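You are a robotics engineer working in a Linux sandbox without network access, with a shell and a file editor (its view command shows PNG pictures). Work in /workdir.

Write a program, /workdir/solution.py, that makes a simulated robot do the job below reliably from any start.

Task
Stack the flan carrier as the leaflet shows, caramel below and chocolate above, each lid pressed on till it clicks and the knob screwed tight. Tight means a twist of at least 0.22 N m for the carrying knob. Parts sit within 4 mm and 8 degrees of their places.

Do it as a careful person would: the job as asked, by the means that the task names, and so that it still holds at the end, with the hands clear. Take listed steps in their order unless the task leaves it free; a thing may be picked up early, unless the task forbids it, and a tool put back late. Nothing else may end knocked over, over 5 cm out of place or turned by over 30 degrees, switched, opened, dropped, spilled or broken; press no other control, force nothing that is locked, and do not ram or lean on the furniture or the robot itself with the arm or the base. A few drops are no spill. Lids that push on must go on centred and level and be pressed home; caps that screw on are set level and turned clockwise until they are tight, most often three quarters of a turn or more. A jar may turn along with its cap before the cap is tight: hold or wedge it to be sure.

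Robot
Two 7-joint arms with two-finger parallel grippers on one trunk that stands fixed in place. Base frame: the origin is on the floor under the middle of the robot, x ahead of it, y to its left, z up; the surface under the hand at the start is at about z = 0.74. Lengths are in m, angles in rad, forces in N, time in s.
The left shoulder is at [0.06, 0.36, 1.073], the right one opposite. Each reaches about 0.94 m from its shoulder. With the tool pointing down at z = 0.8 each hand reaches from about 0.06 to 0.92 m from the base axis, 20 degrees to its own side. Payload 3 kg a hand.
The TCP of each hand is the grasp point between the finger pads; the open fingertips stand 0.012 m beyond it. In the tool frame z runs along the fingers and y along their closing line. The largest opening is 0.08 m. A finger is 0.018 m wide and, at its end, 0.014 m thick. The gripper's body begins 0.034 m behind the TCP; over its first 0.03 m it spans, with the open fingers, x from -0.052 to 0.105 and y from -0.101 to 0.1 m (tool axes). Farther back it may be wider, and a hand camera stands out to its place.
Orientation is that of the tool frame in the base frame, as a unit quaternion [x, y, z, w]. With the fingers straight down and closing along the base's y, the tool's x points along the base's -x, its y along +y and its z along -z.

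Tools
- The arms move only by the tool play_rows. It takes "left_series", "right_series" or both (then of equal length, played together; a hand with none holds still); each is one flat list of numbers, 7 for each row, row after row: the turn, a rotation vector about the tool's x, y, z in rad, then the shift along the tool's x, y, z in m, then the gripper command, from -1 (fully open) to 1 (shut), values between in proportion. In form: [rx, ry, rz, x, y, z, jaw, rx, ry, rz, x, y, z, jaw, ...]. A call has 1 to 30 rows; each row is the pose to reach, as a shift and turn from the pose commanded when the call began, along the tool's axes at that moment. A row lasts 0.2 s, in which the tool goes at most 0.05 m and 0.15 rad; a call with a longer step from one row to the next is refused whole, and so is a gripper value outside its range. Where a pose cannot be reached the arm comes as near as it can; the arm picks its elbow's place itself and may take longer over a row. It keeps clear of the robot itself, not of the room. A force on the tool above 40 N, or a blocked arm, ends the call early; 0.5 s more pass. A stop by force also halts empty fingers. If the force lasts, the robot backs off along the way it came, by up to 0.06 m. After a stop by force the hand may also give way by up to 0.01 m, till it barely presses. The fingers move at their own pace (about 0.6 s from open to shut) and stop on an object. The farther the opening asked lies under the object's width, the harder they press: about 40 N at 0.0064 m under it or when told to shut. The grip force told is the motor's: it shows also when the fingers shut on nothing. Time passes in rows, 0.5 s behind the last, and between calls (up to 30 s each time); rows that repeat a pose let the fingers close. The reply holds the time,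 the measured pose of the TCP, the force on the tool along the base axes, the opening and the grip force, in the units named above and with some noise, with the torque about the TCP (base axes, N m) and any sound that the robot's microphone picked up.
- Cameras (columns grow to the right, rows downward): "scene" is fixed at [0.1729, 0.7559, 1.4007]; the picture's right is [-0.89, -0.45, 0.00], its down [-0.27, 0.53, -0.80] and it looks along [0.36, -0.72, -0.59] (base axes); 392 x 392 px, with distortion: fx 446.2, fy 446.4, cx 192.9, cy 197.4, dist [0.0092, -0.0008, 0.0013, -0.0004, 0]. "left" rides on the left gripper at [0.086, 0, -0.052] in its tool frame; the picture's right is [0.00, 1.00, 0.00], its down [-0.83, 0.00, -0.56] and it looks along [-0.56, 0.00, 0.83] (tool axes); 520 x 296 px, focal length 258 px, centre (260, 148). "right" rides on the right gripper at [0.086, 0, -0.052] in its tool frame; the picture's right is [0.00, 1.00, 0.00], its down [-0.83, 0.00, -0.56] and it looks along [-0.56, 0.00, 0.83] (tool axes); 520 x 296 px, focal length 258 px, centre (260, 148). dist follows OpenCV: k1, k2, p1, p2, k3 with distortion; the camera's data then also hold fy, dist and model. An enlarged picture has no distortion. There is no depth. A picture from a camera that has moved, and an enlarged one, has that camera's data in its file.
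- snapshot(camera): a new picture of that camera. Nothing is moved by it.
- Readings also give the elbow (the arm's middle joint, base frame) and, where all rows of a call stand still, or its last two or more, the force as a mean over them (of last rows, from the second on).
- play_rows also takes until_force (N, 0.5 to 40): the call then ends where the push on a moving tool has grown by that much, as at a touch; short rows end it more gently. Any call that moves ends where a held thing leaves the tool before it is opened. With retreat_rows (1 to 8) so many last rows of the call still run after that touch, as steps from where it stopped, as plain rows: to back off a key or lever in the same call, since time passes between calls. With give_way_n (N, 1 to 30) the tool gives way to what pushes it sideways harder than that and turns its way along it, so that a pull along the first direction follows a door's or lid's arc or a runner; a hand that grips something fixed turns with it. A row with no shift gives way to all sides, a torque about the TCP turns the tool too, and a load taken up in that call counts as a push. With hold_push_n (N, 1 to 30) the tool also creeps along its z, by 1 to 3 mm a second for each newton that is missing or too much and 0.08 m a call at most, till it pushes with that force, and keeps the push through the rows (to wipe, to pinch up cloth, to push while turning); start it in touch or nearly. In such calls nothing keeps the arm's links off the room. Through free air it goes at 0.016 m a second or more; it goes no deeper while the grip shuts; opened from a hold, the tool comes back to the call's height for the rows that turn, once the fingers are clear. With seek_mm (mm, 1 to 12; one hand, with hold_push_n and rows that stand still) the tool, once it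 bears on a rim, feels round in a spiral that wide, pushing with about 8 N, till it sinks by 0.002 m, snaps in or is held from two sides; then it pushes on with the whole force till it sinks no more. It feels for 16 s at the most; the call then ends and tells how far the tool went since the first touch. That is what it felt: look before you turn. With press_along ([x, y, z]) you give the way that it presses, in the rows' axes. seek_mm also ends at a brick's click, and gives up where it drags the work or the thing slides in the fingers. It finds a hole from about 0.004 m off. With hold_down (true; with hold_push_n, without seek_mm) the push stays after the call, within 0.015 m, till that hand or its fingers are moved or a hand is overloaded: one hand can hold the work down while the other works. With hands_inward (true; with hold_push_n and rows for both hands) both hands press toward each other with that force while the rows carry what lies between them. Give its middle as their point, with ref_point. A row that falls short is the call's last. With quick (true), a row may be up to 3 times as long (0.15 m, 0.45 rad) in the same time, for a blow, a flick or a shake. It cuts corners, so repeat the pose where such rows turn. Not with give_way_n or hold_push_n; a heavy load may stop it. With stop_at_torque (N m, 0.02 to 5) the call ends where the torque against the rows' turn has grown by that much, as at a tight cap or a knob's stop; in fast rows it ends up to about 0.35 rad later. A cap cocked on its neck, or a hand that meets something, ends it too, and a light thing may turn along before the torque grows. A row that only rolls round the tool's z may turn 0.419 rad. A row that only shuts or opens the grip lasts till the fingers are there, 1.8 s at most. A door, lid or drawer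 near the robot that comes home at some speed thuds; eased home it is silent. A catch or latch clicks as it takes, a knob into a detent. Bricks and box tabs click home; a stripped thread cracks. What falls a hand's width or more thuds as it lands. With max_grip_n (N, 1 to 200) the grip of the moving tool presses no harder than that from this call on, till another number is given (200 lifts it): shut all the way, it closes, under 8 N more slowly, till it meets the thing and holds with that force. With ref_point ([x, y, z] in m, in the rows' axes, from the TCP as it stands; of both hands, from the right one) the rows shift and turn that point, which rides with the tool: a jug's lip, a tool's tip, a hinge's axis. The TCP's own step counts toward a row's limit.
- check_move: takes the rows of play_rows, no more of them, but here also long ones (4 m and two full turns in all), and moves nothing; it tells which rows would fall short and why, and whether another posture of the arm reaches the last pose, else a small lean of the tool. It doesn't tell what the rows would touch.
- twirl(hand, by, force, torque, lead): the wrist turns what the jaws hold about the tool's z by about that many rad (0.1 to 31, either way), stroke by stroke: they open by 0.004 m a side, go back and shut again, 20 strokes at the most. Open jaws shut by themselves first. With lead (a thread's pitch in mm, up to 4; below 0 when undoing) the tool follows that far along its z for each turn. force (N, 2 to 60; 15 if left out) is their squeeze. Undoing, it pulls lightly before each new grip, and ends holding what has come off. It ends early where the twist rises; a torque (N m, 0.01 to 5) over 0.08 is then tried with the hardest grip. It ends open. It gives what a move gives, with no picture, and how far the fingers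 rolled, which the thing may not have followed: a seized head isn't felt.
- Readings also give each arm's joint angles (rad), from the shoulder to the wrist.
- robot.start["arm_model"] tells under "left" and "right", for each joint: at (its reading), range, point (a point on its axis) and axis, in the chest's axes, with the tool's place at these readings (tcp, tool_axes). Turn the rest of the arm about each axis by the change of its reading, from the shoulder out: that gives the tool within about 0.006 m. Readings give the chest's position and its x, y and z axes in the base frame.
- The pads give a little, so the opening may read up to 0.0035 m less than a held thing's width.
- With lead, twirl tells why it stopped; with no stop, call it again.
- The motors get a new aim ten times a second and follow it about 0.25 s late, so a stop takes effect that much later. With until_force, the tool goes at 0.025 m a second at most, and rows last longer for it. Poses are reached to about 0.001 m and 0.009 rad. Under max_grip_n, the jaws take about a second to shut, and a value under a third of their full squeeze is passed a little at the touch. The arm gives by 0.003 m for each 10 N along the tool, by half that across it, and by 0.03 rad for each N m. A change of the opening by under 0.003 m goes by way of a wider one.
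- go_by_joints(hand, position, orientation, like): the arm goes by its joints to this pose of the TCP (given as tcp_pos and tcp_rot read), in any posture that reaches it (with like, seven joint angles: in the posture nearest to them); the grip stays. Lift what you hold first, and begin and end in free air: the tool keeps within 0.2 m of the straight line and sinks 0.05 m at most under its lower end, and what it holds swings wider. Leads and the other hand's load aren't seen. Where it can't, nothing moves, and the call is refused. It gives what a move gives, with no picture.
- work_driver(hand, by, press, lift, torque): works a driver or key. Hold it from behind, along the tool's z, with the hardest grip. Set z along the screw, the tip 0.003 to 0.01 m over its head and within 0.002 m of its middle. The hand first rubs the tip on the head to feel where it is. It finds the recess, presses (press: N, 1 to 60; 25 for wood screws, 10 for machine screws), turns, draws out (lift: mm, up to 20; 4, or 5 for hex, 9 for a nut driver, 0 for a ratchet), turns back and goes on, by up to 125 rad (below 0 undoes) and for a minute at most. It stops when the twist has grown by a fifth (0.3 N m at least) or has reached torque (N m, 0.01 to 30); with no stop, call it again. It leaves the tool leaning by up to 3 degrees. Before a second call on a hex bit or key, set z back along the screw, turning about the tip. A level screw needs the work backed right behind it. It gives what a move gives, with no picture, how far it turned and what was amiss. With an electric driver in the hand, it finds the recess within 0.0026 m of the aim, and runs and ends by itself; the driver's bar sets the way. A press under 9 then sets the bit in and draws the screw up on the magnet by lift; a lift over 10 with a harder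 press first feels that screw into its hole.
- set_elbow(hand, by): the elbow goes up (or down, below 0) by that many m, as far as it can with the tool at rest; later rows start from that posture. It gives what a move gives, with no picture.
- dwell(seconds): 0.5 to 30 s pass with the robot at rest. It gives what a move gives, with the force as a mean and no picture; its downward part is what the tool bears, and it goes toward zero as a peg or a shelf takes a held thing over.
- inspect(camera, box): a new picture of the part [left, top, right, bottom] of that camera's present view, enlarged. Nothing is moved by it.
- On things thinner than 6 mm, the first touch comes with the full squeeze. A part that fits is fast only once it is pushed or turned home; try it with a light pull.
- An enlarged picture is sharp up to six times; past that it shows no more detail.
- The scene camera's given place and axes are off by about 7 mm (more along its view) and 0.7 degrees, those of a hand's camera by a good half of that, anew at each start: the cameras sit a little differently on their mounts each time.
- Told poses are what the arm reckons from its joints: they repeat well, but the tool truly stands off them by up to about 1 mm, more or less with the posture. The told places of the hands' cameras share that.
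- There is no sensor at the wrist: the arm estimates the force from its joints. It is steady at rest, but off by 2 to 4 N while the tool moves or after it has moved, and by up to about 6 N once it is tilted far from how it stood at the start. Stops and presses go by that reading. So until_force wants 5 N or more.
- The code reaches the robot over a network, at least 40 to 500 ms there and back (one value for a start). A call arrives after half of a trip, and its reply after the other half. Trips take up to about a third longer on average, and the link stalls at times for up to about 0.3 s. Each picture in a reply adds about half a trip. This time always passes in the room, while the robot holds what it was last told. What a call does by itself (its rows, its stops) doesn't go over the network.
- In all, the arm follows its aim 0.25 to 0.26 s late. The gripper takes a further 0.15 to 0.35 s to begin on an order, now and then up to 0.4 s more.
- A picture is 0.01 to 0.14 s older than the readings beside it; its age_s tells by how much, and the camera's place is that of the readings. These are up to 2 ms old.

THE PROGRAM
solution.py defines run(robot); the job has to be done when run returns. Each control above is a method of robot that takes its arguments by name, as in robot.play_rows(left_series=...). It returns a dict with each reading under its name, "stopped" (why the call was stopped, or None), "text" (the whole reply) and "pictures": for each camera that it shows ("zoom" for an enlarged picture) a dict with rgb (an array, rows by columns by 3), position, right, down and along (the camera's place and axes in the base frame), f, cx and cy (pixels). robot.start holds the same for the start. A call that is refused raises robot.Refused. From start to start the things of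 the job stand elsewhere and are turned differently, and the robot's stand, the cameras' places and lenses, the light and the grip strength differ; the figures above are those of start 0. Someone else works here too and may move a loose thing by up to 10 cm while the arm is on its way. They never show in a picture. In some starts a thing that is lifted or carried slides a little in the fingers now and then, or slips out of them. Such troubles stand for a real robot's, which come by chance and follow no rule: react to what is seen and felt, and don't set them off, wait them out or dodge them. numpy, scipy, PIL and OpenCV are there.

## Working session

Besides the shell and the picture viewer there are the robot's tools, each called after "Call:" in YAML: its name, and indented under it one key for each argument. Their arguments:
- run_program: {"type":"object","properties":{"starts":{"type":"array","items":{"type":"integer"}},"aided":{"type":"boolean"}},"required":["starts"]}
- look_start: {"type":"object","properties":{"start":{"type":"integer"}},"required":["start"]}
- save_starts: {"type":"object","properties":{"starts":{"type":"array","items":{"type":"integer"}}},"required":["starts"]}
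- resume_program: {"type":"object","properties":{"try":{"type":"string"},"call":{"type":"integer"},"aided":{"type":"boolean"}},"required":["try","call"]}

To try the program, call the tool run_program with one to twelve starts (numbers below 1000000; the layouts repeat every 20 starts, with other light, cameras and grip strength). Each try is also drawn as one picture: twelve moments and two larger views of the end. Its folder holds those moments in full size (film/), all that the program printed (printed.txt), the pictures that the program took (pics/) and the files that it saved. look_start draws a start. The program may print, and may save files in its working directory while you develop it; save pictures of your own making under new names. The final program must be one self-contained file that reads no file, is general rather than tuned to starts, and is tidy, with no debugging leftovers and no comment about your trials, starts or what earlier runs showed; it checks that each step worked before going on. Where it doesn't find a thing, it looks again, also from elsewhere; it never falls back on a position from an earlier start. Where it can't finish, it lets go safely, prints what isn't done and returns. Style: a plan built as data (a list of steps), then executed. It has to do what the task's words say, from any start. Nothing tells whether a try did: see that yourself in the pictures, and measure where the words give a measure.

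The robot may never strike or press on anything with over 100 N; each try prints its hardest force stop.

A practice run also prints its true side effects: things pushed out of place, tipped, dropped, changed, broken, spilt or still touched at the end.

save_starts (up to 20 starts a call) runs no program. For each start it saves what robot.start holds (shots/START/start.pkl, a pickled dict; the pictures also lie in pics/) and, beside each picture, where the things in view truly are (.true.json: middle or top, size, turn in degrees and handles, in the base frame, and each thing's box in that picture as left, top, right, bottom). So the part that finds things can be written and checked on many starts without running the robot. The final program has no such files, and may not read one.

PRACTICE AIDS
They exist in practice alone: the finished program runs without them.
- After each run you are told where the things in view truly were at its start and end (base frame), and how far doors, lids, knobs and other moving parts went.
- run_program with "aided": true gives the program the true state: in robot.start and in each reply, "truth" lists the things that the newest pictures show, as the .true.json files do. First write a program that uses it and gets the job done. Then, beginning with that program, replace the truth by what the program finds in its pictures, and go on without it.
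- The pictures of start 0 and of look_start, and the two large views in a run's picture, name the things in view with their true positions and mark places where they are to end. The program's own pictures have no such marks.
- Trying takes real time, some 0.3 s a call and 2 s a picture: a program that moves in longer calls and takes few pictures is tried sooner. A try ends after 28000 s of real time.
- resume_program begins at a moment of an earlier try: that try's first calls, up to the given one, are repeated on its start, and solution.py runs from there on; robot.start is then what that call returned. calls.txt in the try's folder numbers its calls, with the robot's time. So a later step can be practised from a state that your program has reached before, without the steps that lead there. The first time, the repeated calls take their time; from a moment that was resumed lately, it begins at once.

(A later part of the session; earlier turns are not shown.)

```bash
cd /workdir && cat src/b_vision.py
```

```text
# ---------------------------------------------------------------- pictures

# Per colour: hue range, least saturation, brightness range (1 is the table's), and
# the mix of red, green and blue that falls off across the part's outline.
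COLOURS = {
    "red": ((-40, 18), 0.3, (0.47, 9), (1, -1, 0)),
    "caramel": ((22, 39), 0.5, (0.45, 9), (1, 0, -1)),
    "yellow": ((36, 60), 0.36, (0.45, 9), (0.5, 0.5, -1)),
    "green": ((75, 195), 0.2, (0.2, 9), (-0.5, 1, -0.5)),
    "blue": ((205, 250), 0.3, (0.2, 1.45), (-0.7, -0.3, 1)),
    "chocolate": ((-45, 30), 0.17, (0, 0.6), (-0.2, -0.4, -0.4)),
    "black": ((-60, 300), 0.0, (0, 0.55), (-0.33, -0.33, -0.33)),
}
DARK = ("chocolate", "black")


class Lens:
    """What has been learnt about one hand camera: its colour cast and its mounting."""

    def __init__(self):
        self.white = None
        self.shift = np.zeros(3)
        self.twist = np.zeros(3)

    def balance(self, pictures):
        """Takes the commonest light colour, the table's, as white."""
        pixels = np.concatenate([p["rgb"][40:200:4, 120:400:4].reshape(-1, 3) for p in pictures])
        light = pixels.mean(1)
        low, high = np.percentile(light, (50, 90))
        self.white = np.median(pixels[(light >= low) & (light <= high)], 0)


def camera_of(picture):
    """The camera's place, and its axes as rows, as the robot tells them."""
    axes = np.array([picture["right"], picture["down"], picture["along"]], float)
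    return np.array(picture["position"], float), Rotation.from_matrix(axes).as_matrix()


class View:
    """One picture with its camera and the fingers that stand in it."""

    def __init__(self, picture, lens, fingers=()):
        self.lens, self.fingers = lens, fingers
        self.rgb = (picture["rgb"] / lens.white).astype(np.float32)
        self.height, self.width = self.rgb.shape[:2]
        self.told_eye, self.told_axes = camera_of(picture)
        self.f = float(picture["f"])
        self.centre = np.array([picture["cx"], picture["cy"]], float) - 0.5
        self.masks = {}
        self.remount()

    def remount(self):
        self.eye = self.told_eye + self.lens.shift @ self.told_axes
        self.axes = turn(self.lens.twist) @ self.told_axes

    def project(self, points):
        local = (points - self.eye) @ self.axes.T
        return self.centre + self.f * local[..., :2] / np.maximum(local[..., 2:], 1e-3)

    def rays(self, pixels):
        flat = (pixels - self.centre) / self.f
        return np.concatenate([flat, np.ones_like(flat[..., :1])], -1) @ self.axes

    def on_level(self, pixel, z):
        ray = self.rays(np.asarray(pixel, float))
        return self.eye + ray * (z - self.eye[2]) / min(ray[2], -1e-3)

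    def scale(self, point):
        """Pixels per metre at a point."""
        return self.f / max((point - self.eye) @ self.axes[2], 0.02)

    def inside(self, pixels, border=2):
        return ((pixels >= border) & (pixels < [self.width - border, self.height - border])).all(-1)

    def sample(self, image, pixels):
        return cv2.remap(image, pixels.astype(np.float32), None, cv2.INTER_LINEAR,
                         borderMode=cv2.BORDER_REPLICATE)

    @cached_property
    def hsv(self):
        """Hue, saturation and brightness, with shadows wider than a part evened out."""
        hue, saturation, value = cv2.split(
            cv2.cvtColor(cv2.GaussianBlur(self.rgb, (0, 0), 0.7), cv2.COLOR_RGB2HSV))
        size = int(np.clip(0.085 * self.scale(self.on_level(self.centre, TABLE + 0.06)), 45, 181))
        shade = cv2.morphologyEx(value, cv2.MORPH_CLOSE, np.ones((size, size)))
        return (hue + 60) % 360 - 60, saturation, value / cv2.blur(shade, (15, 15)).clip(0.6, 1.0)

    def mask(self, colour):
        if colour not in self.masks:
            hue, saturation, value = self.hsv
            hues, least, values, _ = COLOURS[colour]
            found = ((hue >= hues[0]) & (hue <= hues[1]) & (saturation >= least)
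                     & (value >= values[0]) & (value <= values[1]))
            if colour == "black":
                found &= saturation * value < 0.14
            self.masks[colour] = found.astype(np.float32)
        return self.masks[colour]


# ---------------------------------------------------------------- fitting outlines

def solids(kind, whole=False):
    """A part's bodies as (centre, outer radius, inner radius, bottom, top).

    A cup is known by its flan alone; whole asks for the steel round it too.
    """
    if whole and kind.drums is CUP_DRUMS:
        return [(np.zeros(3), kind.radius, 0.0, 0.0, kind.height)]
    bodies = [(np.zeros(3), r, 0.0, low, high) for r, low, high in kind.drums]
    if kind is RACK:
        bodies += [(centre, *RING) for centre in circle(RING_OFFSET, 3)]
    return bodies


def hits(part, eye, rays, limit=1e3, whole=False):
    """Which rays from the eye meet the part within limit times their length."""
    start, rays = (eye - part.pos) @ part.rot, rays @ part.rot
    fall = np.where(np.abs(rays[:, 2]) < 1e-6, 1e-6, rays[:, 2])
    met = np.zeros(len(rays), bool)
    for centre, outer, inner, low, high in solids(part.kind, whole):
        enter, leave = np.sort([(z - start[2]) / fall for z in (low, high)], 0).clip(0, limit)
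        a, b = [(start - centre)[:2] + rays[:, :2] * t[:, None] for t in (enter, leave)]
        share = np.clip(-(a * (b - a)).sum(1) / (((b - a) ** 2).sum(1) + 1e-12), 0, 1)
        nearest = np.linalg.norm(a + (b - a) * share[:, None], axis=1)
        farthest = np.maximum(np.linalg.norm(a, axis=1), np.linalg.norm(b, axis=1))
        met |= (enter < leave) & (nearest < outer) & (farthest > inner)
    return met


def outline(part, view, others=()):
    """The points of a part's silhouette that nothing hides, their pixels and outward normals."""
    eye = (view.eye - part.pos) @ part.rot
    points, outward, along = [], [], []
    for centre, outer, inner, low, high in solids(part.kind):
        to_eye = eye - centre
        bearing = math.atan2(to_eye[1], to_eye[0])
        half = math.acos(min(1.0, outer / max(math.hypot(*to_eye[:2]), 1e-6)))
        angles = np.linspace(-math.pi, math.pi, int(24 + outer * 1200), endpoint=False)
        radial = np.stack([np.cos(bearing + angles), np.sin(bearing + angles), 0 * angles], 1)
        rims = [(outer, 1, np.where(np.abs(angles) < half, low, high))]
        if inner:
            rims.append((inner, -1, np.where(np.abs(angles) < half, high, low)))
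        for radius, sign, z in rims:
            points.append(centre + radius * radial + np.outer(z, UP))
            outward.append(sign * radial)
            along.append(np.cross(UP, radial))
        z = np.arange(low + 0.0015, high - 0.001, 0.002)
        for side in (-half, half) if half > 0.3 else ():
            points.append(centre + outer * heading(bearing + side) + np.outer(z, UP))
            outward.append(np.tile(heading(bearing + side), (len(z), 1)))
            along.append(np.tile(UP, (len(z), 1)))
    points, outward, along = (np.concatenate(v) @ part.rot.T for v in (points, outward, along))
    points += part.pos
    pixels = view.project(points)
    tangent, out = [view.project(points + 1e-4 * d) - pixels for d in (along, outward)]
    normals = tangent[:, ::-1] * [1, -1] / (np.linalg.norm(tangent, axis=1)[:, None] + 1e-12)
    normals *= np.sign((normals * out).sum(1))[:, None]
    keep = view.inside(pixels)
    beside = view.rays(pixels + normals * 0.0008 * view.scale(part.pos))
    single = part.kind is BASE or len(solids(part.kind)) == 1
    for body in view.fingers if single else (part, *view.fingers):
        keep &= ~hits(body, view.eye, beside)
    for other in others:
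        if other.kind is not part.kind or np.linalg.norm(other.pos - part.pos) > 0.02:
            keep &= ~hits(other, view.eye, points - view.eye, 0.99, True)
    return points[keep], pixels[keep], normals[keep]


def find_edges(view, colour, pixels, normals, reach):
    """Per outline point, how far along its normal the edge lies, and whether there is one."""
    steps = np.arange(-reach - 2, reach + 2.01, 0.5)
    across = normals[:, ::-1] * [1, -1]
    lines = pixels[:, None] + steps[None, :, None] * normals[:, None]
    left, middle, right = (view.sample(view.rgb, lines + k * across[:, None]) for k in (-1, 0, 1))
    profile = (left + middle + right) / 3
    if colour not in ("steel", *DARK):
        profile /= profile.mean(2, keepdims=True) * 0.8 + 0.2
    slope = ndimage.gaussian_filter1d(profile, 1.6, axis=1, order=1) * 2
    favour = np.exp(-0.5 * (steps / reach) ** 2) * (np.abs(steps) <= reach)
    if colour == "steel":
        crossing = ndimage.gaussian_filter1d(left - right, 1.6, axis=1)
        strength = np.linalg.norm(slope, axis=2) - np.linalg.norm(crossing, axis=2)
        least = 0.015
    else:
        strength, least = -slope @ np.array(COLOURS[colour][3]), 0.02
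        favour = favour * (0.15 + view.sample(view.mask(colour), lines - 2 * normals[:, None]))
    found = np.argmax(strength * favour, 1).clip(1, len(steps) - 2)
    rows = np.arange(len(found))
    for _ in range(3):
        rise = strength[rows, found + 1] - strength[rows, found - 1]
        peak = strength[rows, found] >= np.maximum(strength[rows, found + 1], strength[rows, found - 1])
        found = np.where(peak, found, found + np.sign(rise).astype(int)).clip(1, len(steps) - 2)
    inner, top, outer = (strength[rows, found + k] for k in (-1, 0, 1))
    offset = steps[found] + 0.25 * (inner - outer) / np.minimum(inner - 2 * top + outer, -1e-9)
    return offset, (top > least) & (top >= inner) & (top >= outer)


def level_freedom(kind):
    """What may change about a part that stands on the table."""
    return "xyc" if kind is RACK else "xy"


def fit(part, views, freedom="xy", reaches=(0.006, 0.003, 0.0012), riders=(), others=()):
    """Moves a part till its outline lies on the edges in the views.

    freedom names what may change: shifts x, y, z and turns a, b, c about those axes.
    Riders move with the part and are fitted too; others only hide it. The outline
    may swell or shrink a little, as blur and light make it seem to.
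    Edges are sought within each reach in turn. The score is the share of the outline
    that edges confirm to within half the last reach.
    """
    free = ["xyzabc".index(letter) for letter in freedom]
    first = part
    for reach in reaches:
        group = [part] + [rider.follow(first, part) for rider in riders]
        found, total = [], 0
        for view in views:
            for member in group:
                points, pixels, normals = outline(member, view, [*group, *others])
                if len(points):
                    scale = view.scale(member.middle)
                    offset, good = find_edges(view, member.kind.colour, pixels, normals,
                                              max(reach * scale, 3.0))
                    edges = pixels + offset[:, None] * normals
                    found.append((view, points[good] - part.pos, edges[good], normals[good],
                                  max(reaches[-1] / 4 * scale, 0.5)))
                    total += len(points)
        if sum(len(entry[1]) for entry in found) < 8:
            return replace(part, score=0.0)

        def motion(values):
            change = np.zeros(6)
            change[free] = values[1:]
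            return part.pos + change[:3] / 1000, turn(change[3:] / 30)

        def misses(values):
            pos, rot = motion(values)
            swell = 1.5 * math.tanh(values[0])
            return np.concatenate([np.full(6, values[0] / 2)] + [
                ((view.project(pos + points @ rot.T) - edges) * normals).sum(1) / noise + swell
                for view, points, edges, normals, noise in found])

        result = least_squares(misses, np.zeros(1 + len(free)), loss="cauchy",
                               f_scale=max(1.0, reach * 500), max_nfev=15, ftol=1e-4)
        pos, rot = motion(result.x)
        part = Part(part.kind, pos, rot @ part.rot, np.sum(np.abs(result.fun[6:]) < 2) / total)
    return part


def coverage(part, view, others=()):
    """The share of the part's unhidden silhouette that shows its colour, and that area."""
    _, pixels, _ = outline(part, view)
    if len(pixels) < 8:
        return 0.0, 0.0
    low, high = pixels.min(0), pixels.max(0)
    grid = np.stack(np.meshgrid(*np.linspace(low, high, 40).T), -1)
    rays = view.rays(grid.reshape(-1, 2)) * view.f / view.scale(part.middle)
    within = hits(part, view.eye, rays)
    for other in (*others, *view.fingers):
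        within &= ~hits(other, view.eye, rays, 0.9, True)
    if not within.any():
        return 0.0, 0.0
    shown = view.sample(view.mask(part.kind.colour), grid).ravel()[within].mean()
    return shown, within.mean() * np.prod(high - low)


def convincing(part, view, others=()):
    """Whether outline and colour together bear out a fitted part."""
    shown = coverage(part, view, others)[0]
    log("   seen", part, f"cover {shown:.2f}")  #D
    return min(part.score, shown) > 0.3 and part.score + shown > 1.1


def peaks(votes, count=4):
    """The indices of the highest summits of a map."""
    summits = votes == ndimage.maximum_filter(votes, 7)
    return [tuple(index) for index in np.argwhere(summits)[np.argsort(-votes[summits])[:count]]]


def level_grid(centre, span, cell):
    steps = np.arange(-span, span + cell / 2, cell)
    x, y = np.meshgrid(steps, steps)
    return centre + np.stack([x, y, 0 * x], -1)


def rack_matches(rack, view, riders=(), span=0.0):
    """Poses within span of a rack in which it and its riders lie best on their colours."""
    grid = level_grid(rack.pos, span, 0.005)
    turns = [spin(rad(angle)) for angle in range(0, 360 if riders else 120, 4)]
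    votes = np.zeros((len(turns), *grid.shape[:2]))
    for part in (rack, *riders):
        marks = np.concatenate([centre + circle(outer - 0.0025, 16) + high * UP
                                for centre, outer, _, _, high in solids(part.kind)])
        marks = part.pos - rack.pos + marks @ part.rot.T
        mask = cv2.GaussianBlur(view.mask(part.kind.colour), (0, 0), 0.003 * view.scale(part.pos))
        for vote, rot in zip(votes, turns):
            pixels = view.project(grid.reshape(-1, 1, 3) + marks @ rot.T)
            vote += view.sample(mask, pixels).sum(1).reshape(vote.shape)
    return [Part(RACK, grid[index], turns[votes.argmax(0)[index]] @ rack.rot)
            for index in peaks(votes.max(0))]


def detect(view, kind, z=TABLE):
    """All parts of one kind that stand upright at height z in a view."""
    found = []
    count, _, stats, centres = cv2.connectedComponentsWithStats(
        (view.mask(kind.colour) > 0).astype(np.uint8))
    for label in range(1, count):
        area = stats[label, cv2.CC_STAT_AREA]
        if area < 20:
            continue
        part = Part(kind, np.zeros(3))
        part.pos = at_height(view.on_level(centres[label], z + part.middle[2]), z)
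        if gap(part.pos, view.eye) > 0.8:
            continue
        rough = area / view.scale(part.pos) ** 2 / (kind.radius * (kind.radius + kind.height / 2))
        if kind is RACK and 0.08 < rough < 1.5:
            part = best(fit(rack_matches(part, view, span=span)[0], [view], "xyc") for span in (0, 0.04))
            part.score *= min(1.0, 2.5 * coverage(part, view)[0])
        elif kind is not RACK and 0.5 < rough < 6 and 0.5 < area / (coverage(part, view)[1] + 1) < 1.8:
            part = fit(part, [view])
            shown, expected = coverage(part, view)
            part.score *= shown * min(1.0, 1.25 * expected / area)
        if part.score > 0.4 and view.inside(view.project(part.middle), 6):
            found.append(part)
    return found


def edge_field(image):
    """Per pixel a complex number: its size tells an edge, its angle is twice that of the edge's normal."""
    image = cv2.GaussianBlur(image, (0, 0), 0.8)
    slope = cv2.Sobel(image, cv2.CV_32F, 1, 0) + 1j * cv2.Sobel(image, cv2.CV_32F, 0, 1)
    square = (slope ** 2).sum(2)
    return square / (np.abs(square) + 0.05)


def plate_map(view, grid):
    """How well a circle of the base plate's size fits round each point of a level grid."""
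    cell = gap(grid[0, 0], grid[0, 1])
    pixels = view.project(grid)
    edges = edge_field(view.sample(view.rgb, pixels)) * view.inside(pixels, 4)
    span = np.arange(-int(BASE.radius / cell) - 3, int(BASE.radius / cell) + 4) * cell
    offset = span[None] + 1j * span[:, None]
    ring = np.exp(-0.5 * ((np.abs(offset) - BASE.radius) / cell) ** 2)
    ring = ring / ring.sum() * np.exp(2j * np.angle(offset))
    return sum(cv2.filter2D(np.float32(a), -1, np.float32(b), borderType=cv2.BORDER_CONSTANT)
               for a, b in ((edges.real, ring.real), (edges.imag, ring.imag)))


def plate_matches(views, around, span):
    """The likeliest places of the bare base within span of a point."""
    grid = level_grid(at_height(around, TABLE + 0.008), span + BASE.radius, 0.0025)
    votes = sum(np.maximum(plate_map(view, grid), 0) ** 2 for view in views)
    return [Part(BASE, at_height(grid[index], TABLE)) for index in peaks(ndimage.gaussian_filter(votes, 1))]


# ---------------------------------------------------------------- parts that have fallen

def evidence(view, colour, known):
    """Per pixel, how much it speaks for (1) or against (-1) one more part of a colour."""
    pixels = np.stack(np.meshgrid(np.arange(0, view.width, 2), np.arange(0, view.height, 2)), -1)
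    rays = view.rays(pixels.reshape(-1, 2))

    def covered(parts):
        met = sum((hits(part, view.eye, rays, whole=True) for part in parts), np.zeros(len(rays)))
        met = cv2.dilate(met.reshape(pixels.shape[:2]), np.ones((3, 3)))
        return cv2.resize(met, (view.width, view.height)) > 0

    known = [*known, *view.fingers]
    alike = DARK if colour in DARK else (colour,)
    shown = view.mask(colour) > 0
    worth = np.where(shown, 1, np.where(covered(known), -0.3, -1))
    return np.float32(worth * ~(shown & covered(part for part in known if part.kind.colour in alike)))


def suspects(kind, around, views, worths):
    """The points round a place on which the evidence of most views meets, low ones first."""
    level = level_grid(at_height(around, TABLE), 0.2, 0.004)
    grid = np.stack([level + z * UP for z in np.arange(0.002, 0.17, 0.004)])
    votes = np.zeros(grid.shape[:3])
    for view, worth in zip(views, worths):
        pixels = view.project(grid.reshape(-1, len(level), 3))
        votes += (view.sample(worth, pixels).clip(0) * view.inside(pixels)).reshape(votes.shape)
    votes = ndimage.gaussian_filter(votes ** 3, max(2, kind.height / 0.016), mode="constant")
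    votes *= 1 - 2 * np.abs(grid[..., 2] - TABLE - 0.025)
    return [grid[index] for index in peaks(votes, 20)
            if votes[index] > 0.2 and sum(view.inside(view.project(grid[index]), 10) for view in views) > 1]


def underside(part):
    """The height of a part's lowest point over the table."""
    return min((part.pos + part.rot @ centre)[2] + z * part.axis[2] - outer * math.sin(part.tilt)
               for centre, outer, _, *ends in solids(part.kind, True) for z in ends) - TABLE


def pose_at(kind, point, views, worths):
    """The pose of any tilt, near a point, in which a part best covers the evidence for it.

    No part sinks into the table, and a toppled one lies on it or on the base plate.
    """
    size = math.hypot(kind.radius, kind.height / 2)
    square = level_grid(np.zeros(3), 1.4 * size, size / (25 if kind is RACK else 14))[..., :2]
    windows = []
    for view, worth in zip(views, worths):
        pixels = view.project(point) + square * view.scale(point)
        values = (view.sample(worth, pixels) * view.inside(pixels)).ravel()
        windows.append((view.eye, view.rays(pixels.reshape(-1, 2)), values.clip(0), (-values).clip(0)))

    def posed(values):
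        part = Part(kind, point + values[:3] * size, Rotation.from_euler("ZYZ", values[3:]).as_matrix())
        part.pos = 2 * part.pos - part.middle
        low = underside(part)
        part.pos[2] += np.clip(low, 0, 0.008 if part.toppled else 1) - low
        common, total = 0.0, 1.0
        for eye, rays, pro, contra in windows:
            met = hits(part, eye, rays)
            common, total = common + pro[met].sum(), total + pro.sum() + contra[met].sum()
        return replace(part, score=common / total + 0.02 * part.toppled)

    topples = kind.waist and kind.drums is not CUP_DRUMS
    ranges = [(0, 49), (51, 90), (90, 180)][:min(len(kind.drums) + 1, 3) if topples else 1]
    return best(posed(differential_evolution(
        lambda values: -posed(values).score, [(-0.5, 0.5)] * 3 + [(0, 8), np.radians(tilts), (0, 3)],
        maxiter=50, popsize=8, tol=0.005, polish=False, seed=0).x) for tilts in ranges)


def strays_by_colour(kind, around, views, known):
    """Yields the parts of a kind round a place that have toppled, lean or lie on something."""
    worths = [evidence(view, kind.colour, known) for view in views]
    for spot in suspects(kind, around, views, worths)[:4]:
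        part = pose_at(kind, spot, views, worths)
        log("   suspect", spot, part, round(math.degrees(part.tilt)))  #D
        if part.score > 0.6 and not part.toppled:
            part = fit(part, views, "zab" + level_freedom(kind), others=known)
            if part.score > 0.5 and underside(part) > -0.005 and (part.tilt > rad(6) or underside(part) > 0.004):
                yield part
        elif part.score > 0.6:
            yield part


def steel_edges(part, view):
    """Points on the rims and sides of a part that a view shows, and what the edge field is to be there."""
    x, y, _ = (view.eye - part.pos) @ part.rot
    points, along = [], []
    for _, outer, _, low, high in solids(part.kind):
        rim, half = circle(outer, 20), math.acos(outer / max(outer, math.hypot(x, y)))
        z = np.outer(np.linspace(low + 0.004, high - 0.004, 3), UP)
        points += [rim + low * UP, rim + high * UP, *(outer * heading(math.atan2(y, x) + side) + z
                                                      for side in (-half, half))]
        along += [np.cross(UP, rim), np.cross(UP, rim), np.tile(outer * UP, (6, 1))]
    points, along = part.pos + np.concatenate(points) @ part.rot.T, np.concatenate(along) @ part.rot.T
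    shown = ~hits(part, view.eye, points - view.eye, 0.98)
    line = (view.project(points + 0.01 * along) - view.project(points))[shown] @ [1, 1j]
    return points[shown], -line / line.conj()


def toppled_cups(around, views, known):
    """Yields the cups round a place that lie on their side or stand on their head, by their steel."""
    fields = [cv2.GaussianBlur(np.float32(np.dstack([edges.real, edges.imag])), (0, 0), 1.0)
              for edges in (edge_field(view.rgb) for view in views)]
    shifts, guesses = level_grid(np.zeros(3), 0.03, 0.003).reshape(-1, 3), []
    for tile in level_grid(at_height(around, TABLE), 0.15, 0.06).reshape(-1, 3):
        free = np.all([np.linalg.norm((tile + shifts - part.middle)[:, :2], axis=1) > part.kind.radius + 0.012
                       for part in known], 0)
        for yaw, tilt in [(0, 180), *product(range(0, 360, 20), (77, 90))] if free.any() else ():
            part = Part(TIN, tile, spin(rad(yaw)) @ turn([0, rad(tilt), 0]))
            part.pos = 2 * tile - at_height(part.middle, TABLE + underside(part))
            votes, count = np.zeros((2, len(shifts)))
            for view, edges in zip(views, fields):
                points, expected = steel_edges(part, view)
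                pixels = view.project(points + shifts[:, None])
                inside = view.inside(pixels)
                votes += ((view.sample(edges, pixels) @ [1, 1j] * expected.conj()).real.clip(0) * inside).sum(1)
                count += inside.sum(1)
            votes *= free / np.maximum(count, 150)
            guesses.append(replace(part, pos=part.pos + shifts[votes.argmax()], score=votes.max()))
    guesses = sorted(guesses, key=lambda guess: -guess.score)[:16]
    parts = [fit(guess, views, "xyc", (0.003, 0.002), others=known) for guess in guesses]
    parts = [replace(part, score=part.score + guess.score) for part, guess in zip(parts, guesses)]
    yield from sorted((part for part in parts if part.score > 0.87), key=lambda part: -part.score)


# ---------------------------------------------------------------- the survey

def gather(views, kinds):
    """Joins the sightings of all views into parts; returns each with its sightings."""
    groups = []
    for view in views:
        for kind in kinds:
            for part in detect(view, kind):
                for group in groups:
                    if group[0][1].kind is kind and gap(group[0][1].pos, part.pos) < 0.02:
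                        group.append((view, part))
                        break
                else:
                    groups.append([(view, part)])
    joined = []
    for group in groups:
        centre = np.median([part.pos for _, part in group], 0)
        group = [(view, part) for view, part in group if gap(part.pos, centre) < 0.014]
        if group:
            weight = sum(part.score ** 3 for _, part in group)
            joined.append((replace(best(part for _, part in group), pos=centre, score=weight), group))
    joined.sort(key=lambda entry: -entry[0].score)
    kept = []
    for part, group in joined:
        if all(gap(part.pos, other.pos) > 0.03 for other, _ in kept):
            kept.append((part, group))
    return kept


def calibrate(lenses, sightings):
    """Finds how the cameras sit on their mounts from parts seen in several views."""
    sightings = [group for group in sightings if len(group) > 2]
    views = list({id(view): view for group in sightings for view, _ in group}.values())
    for _ in range(2):
        seen = [(views.index(view), n, part.middle[2], *view.project(part.middle))
                for n, group in enumerate(sightings) for view, part in group]
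        seen = np.array(seen)
        which, spot = seen[:, 0].astype(int), seen[:, 1].astype(int)

        def misses(values):
            for lens, mount in zip(lenses, values[:6 * len(lenses)].reshape(-1, 6)):
                lens.shift, lens.twist = mount[:3] / 1000, mount[3:] / 500
            points = np.c_[values[6 * len(lenses):].reshape(-1, 2)[spot] / 1000, seen[:, 2]]
            result = np.zeros((len(seen), 2))
            for n, view in enumerate(views):
                view.remount()
                result[which == n] = view.project(points[which == n]) - seen[which == n, 3:]
            return np.r_[result.ravel() / 0.5, values[:6 * len(lenses)] / 8]

        first = np.concatenate([np.r_[lens.shift * 1000, lens.twist * 500] for lens in lenses]
                               + [np.median([p.pos[:2] for _, p in group], 0) * 1000
                                  for group in sightings])
        misses(least_squares(misses, first, loss="soft_l1", max_nfev=40).x)
        spots = [np.median([view.on_level(pixel, z) for view, z, pixel in
                            ((views[int(r[0])], r[2], r[3:]) for r in seen[spot == n])], 0)
                 for n in range(len(sightings))]
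        sightings = [[(view, fit(Part(part.kind, at_height(centre, TABLE), part.rot), [view],
                                 level_freedom(part.kind), (0.004, 0.0015)))
                      for view, part in group] for centre, group in zip(spots, sightings)]


def stereo(first, second):
    """Points of whatever two views from side by side both show."""
    if (second.eye - first.eye) @ first.axes[0] < 0:
        first, second = second, first
    baseline = np.linalg.norm(second.eye - first.eye)
    right = (second.eye - first.eye) / baseline
    down = np.cross(first.axes[2], right)
    u, v = np.meshgrid(np.arange(-128, first.width + 128), np.arange(first.height))
    flat = (np.stack([u, v], -1) - first.centre) / first.f
    rays = flat @ [right, down] + np.cross(right, down)
    pixels = [view.project(view.eye + rays) for view in (first, second)]
    one, two = [(view.sample(view.rgb, grid) * 150).clip(0, 255).astype(np.uint8)
                for view, grid in zip((first, second), pixels)]
    matcher = cv2.StereoSGBM_create(0, 128, 5, 600, 2400, 1, 0, 12, 60, 1)
    shift = matcher.compute(one, two) / 16
    back = matcher.compute(cv2.flip(two, 1), cv2.flip(one, 1))[:, ::-1] / 16
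    match = (u + 128 - np.rint(shift).astype(int)).clip(0, u.shape[1] - 1)
    slope = cv2.Sobel(cv2.GaussianBlur(np.float32(one), (0, 0), 1), cv2.CV_32F, 1, 0)
    good = ((shift > 12) & (np.abs(back[v, match] - shift) < 1)
            & (np.linalg.norm(slope, axis=2) > 20)
            & first.inside(pixels[0], 4) & second.inside(pixels[1][v, match], 4))
    return first.eye + rays[good] * (first.f * baseline / shift[good])[:, None]


def standing(points, cell=0.008):
    """Thins stereo points to one per cell, keeping only what rises from the table."""
    corner = np.array([0.1, -1.0, TABLE + 0.022])
    counts, _ = np.histogramdd((points - corner) / cell,
                               [np.arange(n + 1) for n in (140, 250, 42)])
    filled = counts >= 3
    labels, _ = ndimage.label(ndimage.binary_dilation(filled, iterations=2))
    return corner + (np.argwhere(filled & np.isin(labels, labels[:, :, :3])) + 0.5) * cell


def without_specks(cloud, least=25):
    """The points of a cloud that belong to clusters of some size."""
    tree = cKDTree(cloud)
    _, labels = connected_components(tree.sparse_distance_matrix(tree, 0.0145))
    return cloud[np.bincount(labels)[labels] >= least]
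```

```bash
cd /workdir && cat src/c_arm.py
```

```text
# ---------------------------------------------------------------- the arms

@dataclass(frozen=True, eq=False)
class Pose:
    """A place of the TCP. At yaw 0 the camera is on the robot's side; tilt is about the closing line."""
    pos: np.ndarray
    yaw: float = 0.0
    tilt: float = 0.0

    @cached_property
    def rot(self):
        return spin(self.yaw) @ turn([0.0, self.tilt, 0.0]) @ DOWN

    def at(self, z):
        return replace(self, pos=at_height(self.pos, z))

    def raised(self, by):
        return self.at(self.pos[2] + by)

    def backed(self, by):
        return replace(self, pos=self.pos - by * self.rot[:, 2])

    def swung(self, centre, angle):
        return Pose(centre + spin(angle) @ (self.pos - centre), self.yaw + angle, self.tilt)

    @property
    def lowest(self):
        """The height of the hand's lowest corner over the table, leaving out the fingers."""
        return self.pos[2] + (CORNERS @ self.rot[2]).min() - TABLE

    def toward(self, goal, step, swing=0.12):
        """Even steps from here to a goal."""
        shift, yaw, tilt = goal.pos - self.pos, goal.yaw - self.yaw, goal.tilt - self.tilt
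        count = math.ceil(max(np.linalg.norm(shift) / step, math.hypot(yaw, tilt) / swing, 1))
        return [Pose(self.pos + shift * share, self.yaw + yaw * share, self.tilt + tilt * share)
                for share in np.arange(1, count + 1) / count]


# The hand as boxes in its own axes: body, bracket, camera and wrist.
HAND = (((-0.024, -0.102, -0.1), (0.024, 0.102, -0.034)),
        ((-0.053, -0.018, -0.09), (0.0, 0.018, -0.044)),
        ((0.0, -0.023, -0.1), (0.107, 0.023, -0.038)),
        ((-0.06, -0.06, -0.28), (0.06, 0.06, -0.1)))
CAMERA = np.array([0.086, 0.0, -0.052])
CORNERS = np.array([corner for box in HAND for corner in product(*zip(*box))])


def clearance(poses, points, opening, load=None):
    """The least distance of the hand, with its load, from the points and the table in any of the poses."""
    boxes = [*HAND, ((-0.011, -opening / 2 - 0.024, -0.034), (0.011, opening / 2 + 0.024, -0.008)),
             ((-0.009, -opening / 2 - 0.014, -0.008), (0.009, opening / 2 + 0.014, 0.012))]
    if load:
        boxes.append(((-load.radius, -load.radius, 0.0), (load.radius, load.radius, load.grip_height)))
    least = 0.05
    for pose in poses:
        least = min(least, pose.lowest)
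        local = (points[(np.abs(points - pose.pos)[:, :2] < 0.3).all(1)] - pose.pos) @ pose.rot
        for low, high in boxes if len(local) else ():
            outside = np.maximum(low - local, local - high)
            depth = np.minimum(outside.max(1), 0)
            least = min(least, (np.linalg.norm(outside.clip(0), axis=1) + depth).min())
    return least


class Arm:
    """One arm with its gripper and camera.

    held is the gripped part where it now is, lean the tilt of the hand that makes it upright,
    gripped the opening at which the fingers last came to rest on something.
    """

    def __init__(self, robot, side):
        self.robot, self.side = robot, side
        self.sign = 1 if side == "left" else -1
        self.shoulder = np.add(robot.start["chest position"], [0.06, 0.36 * self.sign, 0.0])
        self.lens = Lens()
        self.jaw = -1.0
        self.held = None
        self.lean = self.gripped = 0.0
        self.heard = ""
        self.read(robot.start)
        eye, axes = camera_of(robot.start["pictures"][side])
        self.mount = axes @ (self.pos - eye), axes @ self.rot

    def load_at(self, pos, rot):
        return self.held.follow(Part(FINGER, self.pos, self.rot), Part(FINGER, pos, rot))

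    def place(self, pos, rot):
        if self.held:
            self.held = self.load_at(pos, rot)
        self.pos, self.rot = pos, rot

    def read(self, reply):
        self.place(np.array(reply[self.side + "_tcp_pos"], float),
                   Rotation.from_quat(reply[self.side + "_tcp_rot"]).as_matrix())
        self.force = np.array(reply[self.side + "_contact_force"], float)  #D
        self.joints = reply[self.side + "_joint angles"]
        self.twist = reply[self.side + "_torque"][2]
        self.width = reply[self.side + "_gripper_width"]
        self.heard += "".join(line for line in reply["text"].splitlines() if line.startswith("heard"))
        trace(self, reply)  #D
        return reply

    def azimuth(self, point):
        return math.atan2(point[1] - self.shoulder[1], point[0] - self.shoulder[0])

    def unwound(self, yaw, point):
        """The yaw counted as the wrist, whose range is lopsided, has to take it."""
        middle = self.azimuth(point) - self.sign * rad(45)
        return middle + wrap(yaw - middle)

    @property
    def pose(self):
        yaw = self.unwound(math.atan2(-self.rot[0, 1], self.rot[1, 1]), self.pos)
        return Pose(self.pos, yaw, math.asin(-self.rot[:, 2] @ heading(yaw)))

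    def wrist(self, pose):
        """The middle of the wrist, which stands off the tool's axis toward the shoulder."""
        axis = pose.rot[:, 2]
        aside = np.cross(axis, np.cross(self.shoulder - pose.pos, axis))
        return pose.pos - 0.207 * axis + 0.088 * aside / np.linalg.norm(aside)

    def reaches(self, pose):
        azimuth = self.azimuth(pose.pos)
        return (0.235 < np.linalg.norm(self.wrist(pose) - self.shoulder) < 0.708
                and abs(pose.yaw - azimuth + self.sign * rad(45)) < rad(152)
                and -0.48 < pose.rot[:, 2] @ heading(azimuth) < 0.65)

    def forearm_clears(self, pose, points):
        """Whether wrist and forearm, which come down as the hand leans, stay clear of the points."""
        line = np.linspace(self.wrist(pose), self.shoulder, 16)[:8]
        return abs(pose.tilt) < rad(3) or cdist(line, points).min(initial=1) > 0.08

    def pose_for(self, point, yaw):
        """The pose, at a yaw, that puts the underside of the held part at a point."""
        pose = Pose(point, yaw, self.lean)
        return replace(pose, pos=2 * point - self.load_at(point, pose.rot).pos)

    def play(self, poses, **options):
        """Plays one row for each pose; a row that would be too long goes as far as it may."""
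        rows, row = [], np.zeros(6)
        for pose in poses:
            step = np.r_[Rotation.from_matrix(self.rot.T @ pose.rot).as_rotvec(),
                         self.rot.T @ (pose.pos - self.pos)] - row
            row = row + step / max(1, np.linalg.norm(step[:3]) / 0.145, np.linalg.norm(step[3:]) / 0.048)
            rows += [*row, self.jaw]
        return self.play_rows(rows, **options)

    def play_rows(self, rows, **options):
        reply = self.read(self.robot.play_rows(
            **{self.side + "_series": [float(value) for value in rows]}, **options))
        if self.held and self.width < 0.65 * self.gripped:
            lost = self.held
            log("SLIP", self.side, lost, self.pos, reply["stopped"])  #D
            self.let_go(self.gripped + 0.012 - self.width)
            raise Astray(lost, "slipped out of the fingers")
        return reply

    def stay(self, rows=1, **options):
        return self.play_rows([0, 0, 0, 0, 0, 0, self.jaw] * rows, **options)

    def move(self, *goals, step=0.04, rest=1, **options):
        """Goes through the goals in straight lines and rests for some rows; returns the last reply."""
        route = [self.pose]
        for goal in goals:
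            route += route[-1].toward(goal, step)
        route = route[1:] + route[-1:] * rest
        for first in range(0, len(route), 25):
            reply = self.play(route[first:first + 25], **options)
            if reply["stopped"]:
                break
        return reply

    def go(self, *goals):
        """Moves through free air, and checks that the hand has arrived."""
        stopped = self.move(*goals, rest=2)["stopped"]
        if not stopped and np.linalg.norm(self.pos - goals[-1].pos) > 0.01:
            self.move(self.pose.at(max(self.pos[2], goals[-1].pos[2])), goals[-1], rest=2)
        if np.linalg.norm(self.pos - goals[-1].pos) > 0.01:
            raise FellShort(f"the {self.side} hand did not get where it was sent")

    @property
    def clicked(self):
        return self.heard.rfind("snap") > self.heard.rfind("pop")

    @property
    def elbow_is_out(self):
        """An elbow that has drifted sideways winds the shoulder up to its stop."""
        return abs(self.joints[2]) > 0.6

    def raise_elbow(self):
        log("elbow", self.side, self.joints)  #D
        self.read(self.robot.set_elbow(hand=self.side, by=0.3))

    def settle(self, goal):
        """Works off what a move has left over."""
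        for share in (0.9, 0.7, 0.7):
            if gap(self.pos, goal.pos) < 0.0004:
                break
            self.move(replace(goal, pos=self.pos + share * (goal.pos - self.pos)), step=0.003)

    def feel(self, *goals, step=0.005, expected=0.0):
        """Moves slowly through the goals, or to a touch; tells whether it touched.

        A stop farther than expected from the end counts as a touch only if it repeats.
        """
        for _ in range(5):
            before = self.pos
            if not self.move(*goals, step=step, until_force=6)["stopped"]:
                return False
            goals = goals[-1:]
            if (np.linalg.norm(self.pos - before) < 0.003
                    or np.linalg.norm(self.pos - goals[0].pos) < expected):
                break
            self.move(self.pose.raised(0.001))
        return True

    def set_opening(self, width):
        self.jaw = float(np.clip(1 - width / 0.04, -1, 1))

    def dwell(self, seconds):
        self.read(self.robot.dwell(seconds=seconds))

    def shut(self, **options):
        self.set_opening(0)
        self.stay(2, **options)
        self.gripped = self.width

    def let_go(self, margin=0.012):
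        self.held = None
        self.set_opening(self.width + margin)
        self.stay(2)

    def snapshot(self):
        """A picture, and where the fingers stand in it. The camera's place also tells the hand's."""
        picture = traced(self.robot.snapshot(camera=self.side))["pictures"][self.side]
        eye, axes = camera_of(picture)
        self.place(eye + self.mount[0] @ axes, axes.T @ self.mount[1])
        upright = self.rot @ DOWN
        fingers = [Part(FINGER, self.pos + self.rot @ [0, y * (self.width / 2 + 0.007), 0.013], upright)
                   for y in (-1, 1)]
        return picture, self.lens, fingers

    def look(self):
        return View(*self.snapshot())
```

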